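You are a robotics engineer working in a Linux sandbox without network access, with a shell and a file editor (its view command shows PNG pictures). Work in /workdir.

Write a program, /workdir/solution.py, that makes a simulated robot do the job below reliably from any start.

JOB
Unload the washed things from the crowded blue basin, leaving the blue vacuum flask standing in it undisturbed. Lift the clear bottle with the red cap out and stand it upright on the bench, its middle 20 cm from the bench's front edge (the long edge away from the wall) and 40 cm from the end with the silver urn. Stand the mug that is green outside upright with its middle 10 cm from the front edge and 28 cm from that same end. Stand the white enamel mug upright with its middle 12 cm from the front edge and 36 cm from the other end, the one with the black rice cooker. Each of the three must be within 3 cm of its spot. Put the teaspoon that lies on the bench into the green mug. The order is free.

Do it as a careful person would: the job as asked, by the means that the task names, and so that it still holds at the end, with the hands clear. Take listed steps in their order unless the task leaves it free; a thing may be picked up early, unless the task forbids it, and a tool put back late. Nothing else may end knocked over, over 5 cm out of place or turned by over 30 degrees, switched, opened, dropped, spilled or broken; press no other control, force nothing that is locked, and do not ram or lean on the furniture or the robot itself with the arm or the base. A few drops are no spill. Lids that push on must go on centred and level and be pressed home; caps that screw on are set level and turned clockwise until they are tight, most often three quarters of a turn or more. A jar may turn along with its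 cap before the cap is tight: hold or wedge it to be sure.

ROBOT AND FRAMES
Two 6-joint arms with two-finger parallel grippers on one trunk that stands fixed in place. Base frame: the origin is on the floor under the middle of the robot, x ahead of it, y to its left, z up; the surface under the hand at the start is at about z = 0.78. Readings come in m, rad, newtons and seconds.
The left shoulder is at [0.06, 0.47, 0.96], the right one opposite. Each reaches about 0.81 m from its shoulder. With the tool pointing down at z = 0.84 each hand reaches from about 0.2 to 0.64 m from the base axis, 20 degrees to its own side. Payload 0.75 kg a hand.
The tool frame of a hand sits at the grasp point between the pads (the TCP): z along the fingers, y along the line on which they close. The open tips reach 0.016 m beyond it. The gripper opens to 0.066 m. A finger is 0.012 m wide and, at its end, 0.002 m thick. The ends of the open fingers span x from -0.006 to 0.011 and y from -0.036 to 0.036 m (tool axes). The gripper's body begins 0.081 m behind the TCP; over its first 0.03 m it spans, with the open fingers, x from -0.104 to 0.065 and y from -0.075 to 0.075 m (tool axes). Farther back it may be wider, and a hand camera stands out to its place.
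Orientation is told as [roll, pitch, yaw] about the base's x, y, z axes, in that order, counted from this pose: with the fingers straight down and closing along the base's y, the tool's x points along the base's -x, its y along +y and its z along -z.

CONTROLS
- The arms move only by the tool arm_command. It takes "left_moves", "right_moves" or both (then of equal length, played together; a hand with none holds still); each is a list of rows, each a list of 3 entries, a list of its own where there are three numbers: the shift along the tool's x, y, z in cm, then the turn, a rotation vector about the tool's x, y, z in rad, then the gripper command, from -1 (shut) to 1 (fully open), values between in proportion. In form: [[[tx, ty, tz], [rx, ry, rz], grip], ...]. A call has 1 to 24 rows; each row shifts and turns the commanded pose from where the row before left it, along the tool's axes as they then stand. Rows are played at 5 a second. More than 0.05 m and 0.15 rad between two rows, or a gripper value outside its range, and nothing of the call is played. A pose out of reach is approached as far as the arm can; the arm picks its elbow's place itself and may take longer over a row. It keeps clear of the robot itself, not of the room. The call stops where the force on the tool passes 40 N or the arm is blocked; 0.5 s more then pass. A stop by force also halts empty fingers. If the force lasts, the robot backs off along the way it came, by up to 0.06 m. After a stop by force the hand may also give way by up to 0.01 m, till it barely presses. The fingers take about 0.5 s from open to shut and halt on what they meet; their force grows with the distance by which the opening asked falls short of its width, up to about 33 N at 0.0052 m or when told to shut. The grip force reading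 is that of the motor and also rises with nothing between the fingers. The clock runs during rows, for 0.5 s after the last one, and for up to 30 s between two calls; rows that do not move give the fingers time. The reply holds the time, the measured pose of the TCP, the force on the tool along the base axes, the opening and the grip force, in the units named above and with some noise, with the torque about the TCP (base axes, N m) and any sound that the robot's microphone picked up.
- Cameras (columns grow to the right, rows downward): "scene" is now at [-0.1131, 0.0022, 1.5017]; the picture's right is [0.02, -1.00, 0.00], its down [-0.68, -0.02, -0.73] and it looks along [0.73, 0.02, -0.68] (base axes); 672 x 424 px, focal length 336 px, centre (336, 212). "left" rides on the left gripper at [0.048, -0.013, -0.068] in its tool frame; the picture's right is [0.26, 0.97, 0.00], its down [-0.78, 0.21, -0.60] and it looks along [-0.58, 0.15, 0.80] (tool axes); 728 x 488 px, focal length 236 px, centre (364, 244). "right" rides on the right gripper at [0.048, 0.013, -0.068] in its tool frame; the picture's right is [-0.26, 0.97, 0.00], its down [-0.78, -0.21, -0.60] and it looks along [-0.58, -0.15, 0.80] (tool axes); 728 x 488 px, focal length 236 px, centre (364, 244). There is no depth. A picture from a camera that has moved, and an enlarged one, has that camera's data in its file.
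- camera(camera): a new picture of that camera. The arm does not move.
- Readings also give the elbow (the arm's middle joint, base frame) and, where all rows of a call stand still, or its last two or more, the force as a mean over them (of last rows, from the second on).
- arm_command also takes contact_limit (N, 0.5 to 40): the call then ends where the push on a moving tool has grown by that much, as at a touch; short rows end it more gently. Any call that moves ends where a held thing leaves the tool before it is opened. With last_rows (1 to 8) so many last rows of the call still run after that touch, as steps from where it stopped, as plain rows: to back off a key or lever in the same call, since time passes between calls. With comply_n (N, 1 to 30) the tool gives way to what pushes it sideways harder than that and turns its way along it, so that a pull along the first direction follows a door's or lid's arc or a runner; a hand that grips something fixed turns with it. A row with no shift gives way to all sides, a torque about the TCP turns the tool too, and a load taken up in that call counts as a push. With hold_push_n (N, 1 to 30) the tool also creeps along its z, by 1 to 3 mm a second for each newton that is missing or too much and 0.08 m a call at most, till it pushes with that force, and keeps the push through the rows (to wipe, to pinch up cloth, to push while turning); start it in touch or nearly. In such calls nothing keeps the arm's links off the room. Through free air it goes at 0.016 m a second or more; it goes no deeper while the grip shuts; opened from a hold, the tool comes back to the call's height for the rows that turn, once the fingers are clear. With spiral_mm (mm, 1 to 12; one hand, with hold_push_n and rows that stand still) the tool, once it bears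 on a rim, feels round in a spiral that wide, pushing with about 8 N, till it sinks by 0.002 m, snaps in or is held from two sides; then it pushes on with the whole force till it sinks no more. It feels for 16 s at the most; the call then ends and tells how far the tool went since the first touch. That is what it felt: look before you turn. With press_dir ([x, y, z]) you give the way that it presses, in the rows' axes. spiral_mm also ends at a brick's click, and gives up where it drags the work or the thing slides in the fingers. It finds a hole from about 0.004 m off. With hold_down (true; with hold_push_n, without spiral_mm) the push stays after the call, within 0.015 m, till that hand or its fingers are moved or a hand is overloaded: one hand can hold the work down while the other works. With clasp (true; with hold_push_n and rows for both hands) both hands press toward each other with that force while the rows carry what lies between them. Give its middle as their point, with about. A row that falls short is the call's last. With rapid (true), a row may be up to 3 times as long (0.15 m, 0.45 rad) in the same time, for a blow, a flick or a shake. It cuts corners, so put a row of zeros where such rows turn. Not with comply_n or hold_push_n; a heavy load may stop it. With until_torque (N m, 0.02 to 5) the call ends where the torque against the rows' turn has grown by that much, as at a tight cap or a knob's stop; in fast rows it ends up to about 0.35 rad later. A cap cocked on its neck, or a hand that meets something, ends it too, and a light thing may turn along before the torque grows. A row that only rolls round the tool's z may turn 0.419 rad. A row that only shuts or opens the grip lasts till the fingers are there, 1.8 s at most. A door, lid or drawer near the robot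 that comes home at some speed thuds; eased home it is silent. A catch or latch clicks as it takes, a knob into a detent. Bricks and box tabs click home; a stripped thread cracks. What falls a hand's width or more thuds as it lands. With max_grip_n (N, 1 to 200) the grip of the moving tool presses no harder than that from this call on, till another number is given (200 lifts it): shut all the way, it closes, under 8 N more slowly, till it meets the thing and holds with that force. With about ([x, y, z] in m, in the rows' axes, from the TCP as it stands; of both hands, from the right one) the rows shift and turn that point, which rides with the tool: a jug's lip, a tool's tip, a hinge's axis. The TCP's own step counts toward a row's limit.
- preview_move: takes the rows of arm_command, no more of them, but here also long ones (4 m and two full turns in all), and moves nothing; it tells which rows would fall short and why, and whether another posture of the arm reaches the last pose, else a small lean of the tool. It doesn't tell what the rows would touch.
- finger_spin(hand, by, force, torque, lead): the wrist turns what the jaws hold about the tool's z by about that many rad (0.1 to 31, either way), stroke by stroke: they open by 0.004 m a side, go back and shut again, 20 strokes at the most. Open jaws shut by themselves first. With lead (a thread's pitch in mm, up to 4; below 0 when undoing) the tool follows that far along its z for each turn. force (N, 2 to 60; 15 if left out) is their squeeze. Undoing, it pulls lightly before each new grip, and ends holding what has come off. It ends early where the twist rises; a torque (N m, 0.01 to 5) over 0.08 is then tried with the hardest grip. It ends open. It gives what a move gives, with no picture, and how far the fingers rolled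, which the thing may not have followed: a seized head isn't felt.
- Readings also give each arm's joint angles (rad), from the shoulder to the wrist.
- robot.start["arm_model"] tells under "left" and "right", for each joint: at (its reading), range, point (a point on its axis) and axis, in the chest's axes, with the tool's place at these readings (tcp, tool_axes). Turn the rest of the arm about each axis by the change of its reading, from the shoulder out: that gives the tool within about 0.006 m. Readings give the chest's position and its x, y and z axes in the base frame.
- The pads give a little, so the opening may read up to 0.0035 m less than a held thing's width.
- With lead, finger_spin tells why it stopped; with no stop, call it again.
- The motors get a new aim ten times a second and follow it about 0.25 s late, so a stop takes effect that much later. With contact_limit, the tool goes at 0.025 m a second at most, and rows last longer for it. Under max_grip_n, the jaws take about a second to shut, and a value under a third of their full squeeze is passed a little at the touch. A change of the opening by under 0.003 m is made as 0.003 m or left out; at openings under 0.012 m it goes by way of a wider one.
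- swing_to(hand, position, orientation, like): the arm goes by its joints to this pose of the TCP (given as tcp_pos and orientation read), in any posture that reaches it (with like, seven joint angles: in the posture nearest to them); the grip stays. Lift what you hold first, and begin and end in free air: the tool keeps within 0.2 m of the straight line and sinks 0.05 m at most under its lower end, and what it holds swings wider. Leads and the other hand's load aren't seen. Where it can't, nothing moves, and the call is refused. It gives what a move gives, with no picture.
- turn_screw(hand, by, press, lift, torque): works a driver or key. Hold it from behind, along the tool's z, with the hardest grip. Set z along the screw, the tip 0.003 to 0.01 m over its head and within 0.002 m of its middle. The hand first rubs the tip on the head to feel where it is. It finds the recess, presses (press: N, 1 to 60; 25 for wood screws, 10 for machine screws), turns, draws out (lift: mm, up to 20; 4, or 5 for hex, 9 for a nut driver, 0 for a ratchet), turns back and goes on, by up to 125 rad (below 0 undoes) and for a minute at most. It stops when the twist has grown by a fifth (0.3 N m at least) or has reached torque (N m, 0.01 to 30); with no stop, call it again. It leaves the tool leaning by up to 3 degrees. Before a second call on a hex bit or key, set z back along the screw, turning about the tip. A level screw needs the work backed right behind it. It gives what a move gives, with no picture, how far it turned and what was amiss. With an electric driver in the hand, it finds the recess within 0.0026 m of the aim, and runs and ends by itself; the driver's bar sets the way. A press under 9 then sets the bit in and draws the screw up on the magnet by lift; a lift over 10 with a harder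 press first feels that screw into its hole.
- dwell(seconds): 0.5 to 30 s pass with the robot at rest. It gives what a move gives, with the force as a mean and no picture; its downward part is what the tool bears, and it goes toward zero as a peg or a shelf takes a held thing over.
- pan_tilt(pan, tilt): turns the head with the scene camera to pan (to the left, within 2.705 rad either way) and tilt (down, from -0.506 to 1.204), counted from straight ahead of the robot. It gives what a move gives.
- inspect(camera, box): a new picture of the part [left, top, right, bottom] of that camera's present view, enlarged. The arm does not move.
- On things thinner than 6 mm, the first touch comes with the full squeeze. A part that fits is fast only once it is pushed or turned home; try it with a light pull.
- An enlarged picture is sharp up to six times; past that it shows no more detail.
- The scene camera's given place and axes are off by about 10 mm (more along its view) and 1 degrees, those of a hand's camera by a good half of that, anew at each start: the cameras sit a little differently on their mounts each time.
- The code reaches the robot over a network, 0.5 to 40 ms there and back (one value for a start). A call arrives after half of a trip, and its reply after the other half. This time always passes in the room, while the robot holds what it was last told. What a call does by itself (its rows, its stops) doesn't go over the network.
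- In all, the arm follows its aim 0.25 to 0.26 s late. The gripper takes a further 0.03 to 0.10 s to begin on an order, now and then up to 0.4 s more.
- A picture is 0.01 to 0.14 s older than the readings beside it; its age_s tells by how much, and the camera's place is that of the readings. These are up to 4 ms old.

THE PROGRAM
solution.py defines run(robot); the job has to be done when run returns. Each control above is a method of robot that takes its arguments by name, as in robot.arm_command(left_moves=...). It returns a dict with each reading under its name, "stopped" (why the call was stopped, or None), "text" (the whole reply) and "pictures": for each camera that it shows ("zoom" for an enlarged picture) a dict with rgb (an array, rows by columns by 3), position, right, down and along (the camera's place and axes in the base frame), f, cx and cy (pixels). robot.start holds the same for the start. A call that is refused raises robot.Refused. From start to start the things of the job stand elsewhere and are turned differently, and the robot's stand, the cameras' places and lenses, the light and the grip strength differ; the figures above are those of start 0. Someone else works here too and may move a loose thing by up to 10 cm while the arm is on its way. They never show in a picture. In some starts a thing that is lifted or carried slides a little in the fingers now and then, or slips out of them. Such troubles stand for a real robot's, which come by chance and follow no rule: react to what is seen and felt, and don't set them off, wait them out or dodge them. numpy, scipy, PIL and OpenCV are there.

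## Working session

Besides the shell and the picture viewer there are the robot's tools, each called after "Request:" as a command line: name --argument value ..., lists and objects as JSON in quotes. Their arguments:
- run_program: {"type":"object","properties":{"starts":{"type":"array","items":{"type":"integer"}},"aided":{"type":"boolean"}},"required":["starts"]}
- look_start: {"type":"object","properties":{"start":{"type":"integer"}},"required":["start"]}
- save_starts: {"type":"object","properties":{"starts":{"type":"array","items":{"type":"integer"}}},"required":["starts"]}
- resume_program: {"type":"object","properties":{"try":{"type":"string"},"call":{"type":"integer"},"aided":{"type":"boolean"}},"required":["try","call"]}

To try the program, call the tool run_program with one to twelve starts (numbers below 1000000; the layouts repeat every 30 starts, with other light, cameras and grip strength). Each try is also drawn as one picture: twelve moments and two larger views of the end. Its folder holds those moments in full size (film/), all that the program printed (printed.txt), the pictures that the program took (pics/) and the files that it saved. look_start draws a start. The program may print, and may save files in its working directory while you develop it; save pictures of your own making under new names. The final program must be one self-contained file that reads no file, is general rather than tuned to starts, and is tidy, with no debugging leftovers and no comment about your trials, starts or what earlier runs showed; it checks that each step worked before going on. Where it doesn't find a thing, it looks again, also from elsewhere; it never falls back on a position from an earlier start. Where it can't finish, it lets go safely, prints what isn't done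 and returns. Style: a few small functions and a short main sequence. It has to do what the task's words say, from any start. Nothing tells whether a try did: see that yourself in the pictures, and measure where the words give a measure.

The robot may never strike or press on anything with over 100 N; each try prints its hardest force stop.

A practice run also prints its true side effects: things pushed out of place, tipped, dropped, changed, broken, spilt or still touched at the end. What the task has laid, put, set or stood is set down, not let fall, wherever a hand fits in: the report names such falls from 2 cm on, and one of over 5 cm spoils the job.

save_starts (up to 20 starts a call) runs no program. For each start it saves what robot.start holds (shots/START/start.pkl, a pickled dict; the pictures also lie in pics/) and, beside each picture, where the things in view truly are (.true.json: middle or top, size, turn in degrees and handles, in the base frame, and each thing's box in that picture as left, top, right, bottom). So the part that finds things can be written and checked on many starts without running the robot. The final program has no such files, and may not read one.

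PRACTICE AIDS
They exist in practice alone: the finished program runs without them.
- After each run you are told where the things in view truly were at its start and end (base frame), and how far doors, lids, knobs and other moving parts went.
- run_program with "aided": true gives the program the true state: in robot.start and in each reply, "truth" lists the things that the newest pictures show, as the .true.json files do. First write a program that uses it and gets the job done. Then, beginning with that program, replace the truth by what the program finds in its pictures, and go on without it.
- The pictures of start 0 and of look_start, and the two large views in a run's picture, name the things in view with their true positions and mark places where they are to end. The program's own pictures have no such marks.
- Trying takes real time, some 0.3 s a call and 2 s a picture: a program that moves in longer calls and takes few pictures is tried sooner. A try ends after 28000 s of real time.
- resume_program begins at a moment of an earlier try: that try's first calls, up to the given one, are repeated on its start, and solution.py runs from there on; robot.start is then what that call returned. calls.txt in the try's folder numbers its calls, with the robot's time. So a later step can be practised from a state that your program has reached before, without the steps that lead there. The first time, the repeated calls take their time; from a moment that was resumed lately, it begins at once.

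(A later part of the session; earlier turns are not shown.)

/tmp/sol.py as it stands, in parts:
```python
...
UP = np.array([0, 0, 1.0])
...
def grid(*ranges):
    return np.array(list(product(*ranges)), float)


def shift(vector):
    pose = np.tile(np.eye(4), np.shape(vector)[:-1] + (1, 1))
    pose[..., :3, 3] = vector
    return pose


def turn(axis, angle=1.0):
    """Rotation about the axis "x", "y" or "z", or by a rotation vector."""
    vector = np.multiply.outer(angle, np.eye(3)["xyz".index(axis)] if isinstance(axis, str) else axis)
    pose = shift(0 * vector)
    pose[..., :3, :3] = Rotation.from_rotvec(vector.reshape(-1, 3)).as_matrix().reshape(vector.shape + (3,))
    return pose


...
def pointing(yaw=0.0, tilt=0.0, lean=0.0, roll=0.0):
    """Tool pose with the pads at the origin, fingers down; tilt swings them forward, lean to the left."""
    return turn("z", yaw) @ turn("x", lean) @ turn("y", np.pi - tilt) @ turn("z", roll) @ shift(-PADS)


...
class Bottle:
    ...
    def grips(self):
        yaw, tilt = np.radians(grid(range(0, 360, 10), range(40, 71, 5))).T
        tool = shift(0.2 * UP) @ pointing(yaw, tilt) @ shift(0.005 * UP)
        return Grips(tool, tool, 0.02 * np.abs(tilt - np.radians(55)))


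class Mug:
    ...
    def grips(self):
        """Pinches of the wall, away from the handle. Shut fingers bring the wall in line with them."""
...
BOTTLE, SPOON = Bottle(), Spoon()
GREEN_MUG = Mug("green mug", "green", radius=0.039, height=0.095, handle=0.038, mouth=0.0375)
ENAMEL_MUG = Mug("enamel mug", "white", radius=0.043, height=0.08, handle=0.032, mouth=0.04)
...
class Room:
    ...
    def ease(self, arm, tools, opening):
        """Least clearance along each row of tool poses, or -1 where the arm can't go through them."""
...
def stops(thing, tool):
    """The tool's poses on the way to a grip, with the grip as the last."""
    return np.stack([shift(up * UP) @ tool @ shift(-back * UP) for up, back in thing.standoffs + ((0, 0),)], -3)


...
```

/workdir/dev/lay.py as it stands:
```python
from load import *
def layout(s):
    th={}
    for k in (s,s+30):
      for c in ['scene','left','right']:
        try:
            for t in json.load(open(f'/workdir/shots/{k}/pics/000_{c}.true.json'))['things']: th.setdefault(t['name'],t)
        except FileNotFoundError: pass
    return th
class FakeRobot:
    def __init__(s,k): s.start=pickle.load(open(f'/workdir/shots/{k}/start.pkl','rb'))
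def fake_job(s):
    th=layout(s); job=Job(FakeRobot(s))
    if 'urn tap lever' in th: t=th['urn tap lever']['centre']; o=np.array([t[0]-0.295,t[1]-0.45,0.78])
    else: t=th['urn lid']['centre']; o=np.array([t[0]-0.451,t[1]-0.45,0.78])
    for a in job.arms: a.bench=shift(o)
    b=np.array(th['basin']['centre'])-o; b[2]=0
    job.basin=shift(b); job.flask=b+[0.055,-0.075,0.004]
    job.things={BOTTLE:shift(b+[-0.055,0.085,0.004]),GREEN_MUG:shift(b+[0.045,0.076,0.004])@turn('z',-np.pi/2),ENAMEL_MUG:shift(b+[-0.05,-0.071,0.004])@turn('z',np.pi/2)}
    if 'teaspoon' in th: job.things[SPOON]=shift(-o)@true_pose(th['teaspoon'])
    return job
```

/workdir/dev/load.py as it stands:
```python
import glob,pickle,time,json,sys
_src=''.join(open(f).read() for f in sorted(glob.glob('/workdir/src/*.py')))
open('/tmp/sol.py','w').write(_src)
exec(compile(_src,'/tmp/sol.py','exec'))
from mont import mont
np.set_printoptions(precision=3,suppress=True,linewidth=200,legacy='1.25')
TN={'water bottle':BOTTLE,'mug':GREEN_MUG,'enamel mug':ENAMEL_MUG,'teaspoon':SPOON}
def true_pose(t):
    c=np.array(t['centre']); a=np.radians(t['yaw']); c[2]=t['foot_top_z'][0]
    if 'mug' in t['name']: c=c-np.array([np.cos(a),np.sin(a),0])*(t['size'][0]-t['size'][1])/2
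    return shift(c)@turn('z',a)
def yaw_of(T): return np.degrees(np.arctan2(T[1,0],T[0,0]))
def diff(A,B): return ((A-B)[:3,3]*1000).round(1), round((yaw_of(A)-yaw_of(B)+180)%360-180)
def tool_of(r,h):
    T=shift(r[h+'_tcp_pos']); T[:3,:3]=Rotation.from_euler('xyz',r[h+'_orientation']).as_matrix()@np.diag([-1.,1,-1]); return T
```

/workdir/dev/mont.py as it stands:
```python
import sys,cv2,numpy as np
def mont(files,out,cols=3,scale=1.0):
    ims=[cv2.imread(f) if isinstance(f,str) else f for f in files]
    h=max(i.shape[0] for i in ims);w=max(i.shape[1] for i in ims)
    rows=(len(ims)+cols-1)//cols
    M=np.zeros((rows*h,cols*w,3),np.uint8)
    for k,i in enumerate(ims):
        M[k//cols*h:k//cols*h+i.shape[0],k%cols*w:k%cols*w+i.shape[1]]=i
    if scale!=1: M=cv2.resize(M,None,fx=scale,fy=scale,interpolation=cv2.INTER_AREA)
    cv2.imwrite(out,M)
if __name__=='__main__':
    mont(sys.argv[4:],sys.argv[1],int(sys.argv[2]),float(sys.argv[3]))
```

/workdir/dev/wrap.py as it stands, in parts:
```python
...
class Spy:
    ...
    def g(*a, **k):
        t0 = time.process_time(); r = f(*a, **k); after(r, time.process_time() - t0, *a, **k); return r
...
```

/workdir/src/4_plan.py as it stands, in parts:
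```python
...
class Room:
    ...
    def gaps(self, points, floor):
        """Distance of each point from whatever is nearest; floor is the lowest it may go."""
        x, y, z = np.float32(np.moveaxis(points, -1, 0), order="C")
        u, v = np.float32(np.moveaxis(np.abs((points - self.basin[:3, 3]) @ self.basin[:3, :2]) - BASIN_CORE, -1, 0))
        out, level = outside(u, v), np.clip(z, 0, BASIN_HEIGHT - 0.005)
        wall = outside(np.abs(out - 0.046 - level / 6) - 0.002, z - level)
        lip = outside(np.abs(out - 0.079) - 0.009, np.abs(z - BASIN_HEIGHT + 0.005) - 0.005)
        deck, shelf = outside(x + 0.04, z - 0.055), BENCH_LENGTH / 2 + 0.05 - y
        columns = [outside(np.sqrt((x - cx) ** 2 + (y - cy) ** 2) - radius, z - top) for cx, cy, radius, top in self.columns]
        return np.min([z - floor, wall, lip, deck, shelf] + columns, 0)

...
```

```bash
cd /workdir && sed -i 's/x, y, z = np.float32(np.moveaxis(points, -1, 0), order="C")/x, y, z = np.ascontiguousarray(np.moveaxis(points, -1, 0), np.float32)/' src/4_plan.py && python dev/t_plan2.py r 0 3 5 9
```

```text
layout 0 [0.225 0.   ] (array([0.036, 0.243]), -95)
   bottle     left  sc   34 ease 35/35 tilt 55 lean   0 camlow 1 place [0.2  0.25 0.  ]   30 cpu 0.4 | gap 48 len 3.6 top 0.50 | gap 27 len 1.9 top 0.41 cpu 1.1
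   green mug  left  sc   30 ease 35/35 tilt  9 lean  -7 camlow 1 place [0.09 0.38 0.  ]  -45 cpu 1.2 | gap 43 len 4.3 top 0.65 | gap 27 len 2.8 top 0.35 cpu 1.0
   teaspoon   left  sc   -5 ease 25/ 8 tilt 14 lean  -0 camlow 1 place [0.1  0.39 0.08] -120 cpu 0.5 | gap 50 len 3.6 top 0.49 | gap 38 len 1.9 top 0.28 cpu 0.8
   enamel mug right sc    3 ease 11/35 tilt 14 lean  -7 camlow 0 place [ 0.12 -0.28  0.  ]  -90 cpu 1.1 | gap 26 len 2.7 top 0.54 | FAIL cpu 0.8
layout 3 [ 0.325 -0.05 ] (array([0.063, 0.185]), -167)
   teaspoon   left  sc  -27 ease  5/34 tilt 28 lean  -0 camlow 1 place [0.08 0.53 0.  ] -135 cpu 4.0 | gap 21 len 3.2 top 0.49 | gap -0 len 1.6 top 0.12 cpu 0.8
   bottle     left  sc   34 ease 35/35 tilt 55 lean   0 camlow 1 place [0.2  0.25 0.  ]   30 cpu 0.5 | gap 48 len 3.5 top 0.49 | gap 27 len 1.9 top 0.42 cpu 1.0
   green mug  left  sc   -2 ease 17/35 tilt 33 lean  14 camlow 1 place [0.09 0.38 0.  ]  -45 cpu 0.9 | gap 45 len 2.4 top 0.51 | gap 19 len 3.8 top 0.37 cpu 1.0
   teaspoon   left  sc   14 ease 35/19 tilt 14 lean   0 camlow 1 place [0.09 0.38 0.08] -105 cpu 0.9 | gap 38 len 2.4 top 0.49 | gap 38 len 2.6 top 0.30 cpu 0.8
   enamel mug right sc   -4 ease  4/34 tilt  9 lean  -7 camlow 0 place [ 0.13 -0.29  0.  ]  165 cpu 0.8 | gap 17 len 4.2 top 0.51 | gap 15 len 3.8 top 0.35 cpu 0.8
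layout 5 [ 0.275 -0.05 ] (array([0.085, 0.264]), 180)
   teaspoon   left  sc  -20 ease  3/35 tilt  0 lean   0 camlow 1 place [0.08 0.53 0.  ] -135 cpu 2.2 | gap 18 len 2.5 top 0.49 | gap -3 len 2.3 top 0.29 cpu 0.9
   bottle     left  sc   34 ease 35/35 tilt 55 lean   0 camlow 1 place [0.2  0.26 0.  ]   30 cpu 0.4 | gap 48 len 3.5 top 0.49 | gap 24 len 2.0 top 0.46 cpu 1.0
   green mug  left  sc   16 ease 26/35 tilt 15 lean -14 camlow 1 place [0.1  0.38 0.  ]  -60 cpu 1.0 | gap 61 len 4.2 top 0.66 | gap 15 len 5.7 top 0.40 cpu 1.0
   teaspoon   left  sc   13 ease 35/19 tilt 14 lean   0 camlow 1 place [0.1  0.38 0.08] -120 cpu 0.8 | gap 38 len 2.3 top 0.49 | gap 38 len 2.7 top 0.28 cpu 0.8
   enamel mug right sc    5 ease 11/35 tilt 14 lean  -7 camlow 0 place [ 0.11 -0.29  0.  ]   15 cpu 0.8 | gap 26 len 2.8 top 0.61 | gap  9 len 4.5 top 0.33 cpu 0.8
layout 9 [0.325 0.   ] (array([0.085, 0.262]), -180)
   teaspoon   left  sc  -20 ease  3/35 tilt  0 lean   0 camlow 0 place [0.08 0.53 0.  ] -135 cpu 2.4 | gap 18 len 2.1 top 0.53 | gap -3 len 3.2 top 0.31 cpu 0.8
   bottle     left  sc   34 ease 35/35 tilt 55 lean   0 camlow 1 place [0.2  0.26 0.  ]   30 cpu 0.4 | gap 47 len 3.3 top 0.49 | FAIL cpu 0.9
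   green mug  left  sc   22 ease 34/35 tilt 23 lean -14 camlow 1 place [0.09 0.38 0.  ]  -45 cpu 0.6 | gap 45 len 4.5 top 0.58 | gap 12 len 6.8 top 0.43 cpu 0.9
   teaspoon   left  sc   13 ease 35/19 tilt 14 lean   0 camlow 1 place [0.1  0.38 0.08] -120 cpu 0.8 | gap 38 len 2.6 top 0.49 | gap 38 len 2.7 top 0.29 cpu 0.8
   enamel mug right sc   -0 ease  9/35 tilt 15 lean -14 camlow 0 place [ 0.11 -0.29  0.  ]   15 cpu 0.6 | gap 13 len 4.1 top 0.52 | FAIL cpu 0.8
```

```bash
cd /workdir && cat > dev/t_en.py <<'E'
from lay import *
for s in map(int,sys.argv[2:]):
    job=fake_job(s); t=ENAMEL_MUG if sys.argv[1]=='e' else GREEN_MUG; pose=job.things[t]
    room=job.room(t,{t:pose} if t is ENAMEL_MUG else {t:pose,ENAMEL_MUG:job.things[ENAMEL_MUG]})
    A=grid(range(25,336,5),range(-48,49,4),range(-20,21,5),(0,180),(12,))
    (ar,tilt,lean,roll),d=np.radians(A[:,:4]).T,A[:,4]/1000
    G=turn('z',ar)@shift([t.mouth,0,t.height]-d[:,None]*UP)@pointing(np.pi/2,tilt,lean,roll)
    for arm in job.arms:
        e=np.concatenate([room.ease(arm,stops(t,pose@g),t.opening) for g in np.array_split(G,10)])
        print(s,arm.hand)
        for L in (0,10,20):
            k=np.where(np.abs(A[:,2])<=L)[0]; k=k[np.argsort(-(e[k]-1e-5*np.abs(A[k,1])))[:4]]
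            print('   lean<=',L,[(A[i,:4].astype(int).tolist(),round(e[i]*1000)) for i in k])
E
python dev/t_en.py e 0 3 5 9
cat > dev/t_sp.py <<'E'
from lay import *
for s in map(int,sys.argv[1:]):
    job=fake_job(s); t=SPOON; pose=job.things[t]; room=job.room(t); g=t.grips(); arm=job.arms[0]
    A=grid((-40,-10),range(-42, 43, 7), range(-24, 25, 6), (0, 180))
    e=room.ease(arm,stops(t,pose@g.before),t.opening)
    k=np.argsort(-(e-g.cost))[:6]; print(s,[(A[i].astype(int).tolist(),round(e[i]*1000)) for i in k])
E
python dev/t_sp.py 3 5 4 10 1
```

```text
0 left
   lean<= 0 [([55, 40, 0, 0], 13), ([55, 40, 0, 180], 13), ([55, 44, 0, 0], 13), ([55, 48, 0, 180], 13)]
   lean<= 10 [([25, 8, 10, 0], 16), ([25, 8, 10, 180], 16), ([50, 48, 10, 180], 16), ([50, 48, 10, 0], 16)]
   lean<= 20 [([25, 16, 20, 0], 18), ([25, 16, 20, 180], 17), ([25, 12, 15, 0], 17), ([25, 8, 10, 0], 16)]
0 right
   lean<= 0 [([305, -20, 0, 0], 15), ([305, -24, 0, 0], 15), ([25, 0, 0, 0], 14), ([300, -28, 0, 0], 13)]
   lean<= 10 [([25, 8, 10, 0], 16), ([25, 0, -5, 0], 16), ([305, -20, 0, 0], 15), ([25, 4, 5, 0], 15)]
   lean<= 20 [([25, 8, 10, 0], 16), ([25, 0, -5, 0], 16), ([305, -20, 0, 0], 15), ([25, 4, 5, 0], 15)]
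3 left
   lean<= 0 [([330, 0, 0, 180], -1000), ([30, 0, 0, 180], -1000), ([335, 0, 0, 180], -1000), ([335, 0, 0, 0], -1000)]
   lean<= 10 [([310, -48, 10, 180], 4), ([115, 0, 0, 180], -1000), ([115, 0, 5, 0], -1000), ([115, 0, 5, 180], -1000)]
   lean<= 20 [([310, -48, 20, 180], 14), ([320, -44, 20, 180], 9), ([310, -48, 15, 180], 9), ([315, -48, 20, 180], 9)]
3 right
   lean<= 0 [([305, -20, 0, 0], 15), ([305, -24, 0, 0], 15), ([25, 0, 0, 0], 14), ([25, 4, 0, 0], 13)]
   lean<= 10 [([25, 8, 10, 0], 16), ([305, -20, 0, 0], 15), ([25, 4, 5, 0], 15), ([305, -24, 0, 0], 15)]
   lean<= 20 [([25, 8, 10, 0], 16), ([335, -32, 20, 180], 16), ([305, -20, 0, 0], 15), ([25, 4, 5, 0], 15)]
5 left
   lean<= 0 [([55, 48, 0, 180], 13), ([55, 44, 0, 180], 13), ([55, 48, 0, 0], 13), ([60, 48, 0, 0], 11)]
   lean<= 10 [([50, 48, 10, 180], 16), ([50, 48, 10, 0], 16), ([300, -40, 10, 0], 15), ([50, 44, 5, 180], 14)]
   lean<= 20 [([305, -48, 20, 180], 19), ([25, 16, 20, 0], 18), ([25, 16, 20, 180], 17), ([310, -44, 20, 180], 17)]
5 right
   lean<= 0 [([25, 0, 0, 0], 14), ([25, 4, 0, 0], 13), ([310, -16, 0, 0], 13), ([25, 4, 0, 180], 12)]
   lean<= 10 [([25, 0, -5, 0], 16), ([25, 4, 5, 0], 15), ([25, 0, 0, 0], 14), ([30, 0, -5, 0], 14)]
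   lean<= 20 [([25, 0, -5, 0], 16), ([25, 4, 5, 0], 15), ([25, 0, 0, 0], 14), ([30, 0, -5, 0], 14)]
9 left
   lean<= 0 [([300, -36, 0, 0], 13), ([60, 48, 0, 0], 11), ([295, -40, 0, 0], 11), ([60, 48, 0, 180], 11)]
   lean<= 10 [([50, 48, 10, 180], 16), ([50, 48, 10, 0], 16), ([300, -40, 10, 0], 15), ([50, 44, 10, 180], 13)]
   lean<= 20 [([305, -48, 20, 180], 19), ([25, 16, 20, 0], 18), ([25, 16, 20, 180], 17), ([310, -44, 20, 180], 17)]
9 right
   lean<= 0 [([330, 0, 0, 180], -1000), ([30, 0, 0, 180], -1000), ([335, 0, 0, 180], -1000), ([335, 0, 0, 0], -1000)]
   lean<= 10 [([90, -8, -10, 180], 6), ([145, 4, -5, 180], 6), ([25, -4, -10, 0], 5), ([30, -4, -10, 0], 5)]
   lean<= 20 [([225, 8, -20, 0], 11), ([310, -8, -20, 180], 10), ([325, 4, -20, 0], 9), ([230, 12, -15, 0], 9)]
3 [([-40, 21, 24, 0], 28), ([-40, 14, 24, 0], 28), ([-40, 14, 24, 180], 27), ([-40, 21, 24, 180], 28), ([-40, 7, 24, 180], 27), ([-40, 7, 24, 0], 27)]
5 [([-40, 0, 24, 180], 29), ([-40, -7, 24, 180], 29), ([-40, 7, 24, 180], 29), ([-40, -14, 18, 180], 20), ([-40, -7, 18, 180], 19), ([-40, 0, 18, 180], 18)]
4 [([-40, -42, 6, 180], 4), ([-10, -14, 0, 180], 3), ([-10, -14, 0, 0], 3), ([-40, -7, 24, 180], 10), ([-40, 0, 24, 180], 9), ([-10, -7, 24, 180], 12)]
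10 [([-10, -42, 6, 180], 6), ([-40, 0, 24, 180], 8), ([-40, 7, 24, 180], 8), ([-40, -7, 24, 180], 7), ([-40, 14, 24, 180], 6), ([-40, -14, 24, 180], 6)]
1 [([-40, 14, -6, 180], 17), ([-40, 14, 0, 180], 13), ([-40, 14, -6, 0], 13), ([-40, 14, 6, 180], 13), ([-40, 14, 0, 0], 11), ([-40, 7, -18, 0], 20)]
```

```bash
cd /workdir && cat dev/gripshape.py; ls runs/003_start0 runs/004_start0 runs/004_start0/pics | head -50
```

```text
import pickle,numpy as np,cv2,itertools
from scipy.spatial.transform import Rotation as Rot
from mont import mont
R0=np.diag([-1.,1,-1])
log=pickle.load(open('runs/004_start0/grip.pkl','rb'))
def proj(p,X):
    d=X-p['position']; z=d@p['along']
    return np.stack([p['cx']+p['f']*(d@p['right'])/z,p['cy']+p['f']*(d@p['down'])/z],-1)
ims=[]
for k,ax in [(1,0),(2,1),(4,1),(0,0)]:
    r,p,q=log[k]
    R=Rot.from_euler('xyz',r['left_orientation']).as_matrix()@R0; t=np.array(r['left_tcp_pos'])
    print(k,'cam in tool',R.T@(p['position']-t))
    zs=np.arange(-0.26,0.04,0.0003); us=np.arange(-0.125,0.1,0.0003)
    Z,U=np.meshgrid(zs,us)
    X=t+Z[...,None]*R[:,2]+U[...,None]*R[:,ax]
    uv=proj(p,X).astype(np.float32)-0.5
    im=cv2.remap(p['rgb'][...,::-1],uv[...,0],uv[...,1],cv2.INTER_CUBIC)
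    im=(255*(im/255.)**0.6).astype(np.uint8)
    for z in range(-26,4):
        c=int((z/100+0.26)/0.0003); 
        for u in range(-12,10):
            cv2.circle(im,(c,int((u/100+0.125)/0.0003)),2 if u==0 or z==0 else 1,(0,0,255) if u%5==0 or z%5==0 else (0,255,255),-1)
        if z%2==0: cv2.putText(im,str(z),(c-10,12),0,0.4,(255,0,0))
    for u in range(-12,10,2): cv2.putText(im,str(u),(2,int((u/100+0.125)/0.0003)+4),0,0.4,(255,0,0))
    ims.append(im)
mont(ims,'/tmp/m.png',2)
runs/003_start0:
calls.txt
film
film.png
pics
printed.txt
solution.py

runs/004_start0:
calls.txt
film
film.png
grip.pkl
pics
printed.txt
solution.py

runs/004_start0/pics:
000_left.json
000_left.png
000_right.json
000_right.png
000_scene.json
000_scene.png
033_zoom.json
033_zoom.png
034_left.json
034_left.png
037_zoom.json
037_zoom.png
038_left.json
038_left.png
040_zoom.json
040_zoom.png
042_zoom.json
042_zoom.png
045_zoom.json
045_zoom.png
047_zoom.json
047_zoom.png
```

```bash
cd /workdir && python dev/gripshape.py && python -c "
import cv2;i=cv2.imread('/tmp/m.png');cv2.imwrite('/tmp/m.png',cv2.resize(i,None,fx=0.75,fy=0.75,interpolation=cv2.INTER_AREA))"
```

```text
1 cam in tool [-0.03698322 -0.44766261 -0.18617139]
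2 cam in tool [-0.44877196  0.03206886 -0.18844256]
4 cam in tool [ 0.42703728  0.13108561 -0.19382257]
0 cam in tool [-0.03818209 -0.44768794 -0.18613363]
```

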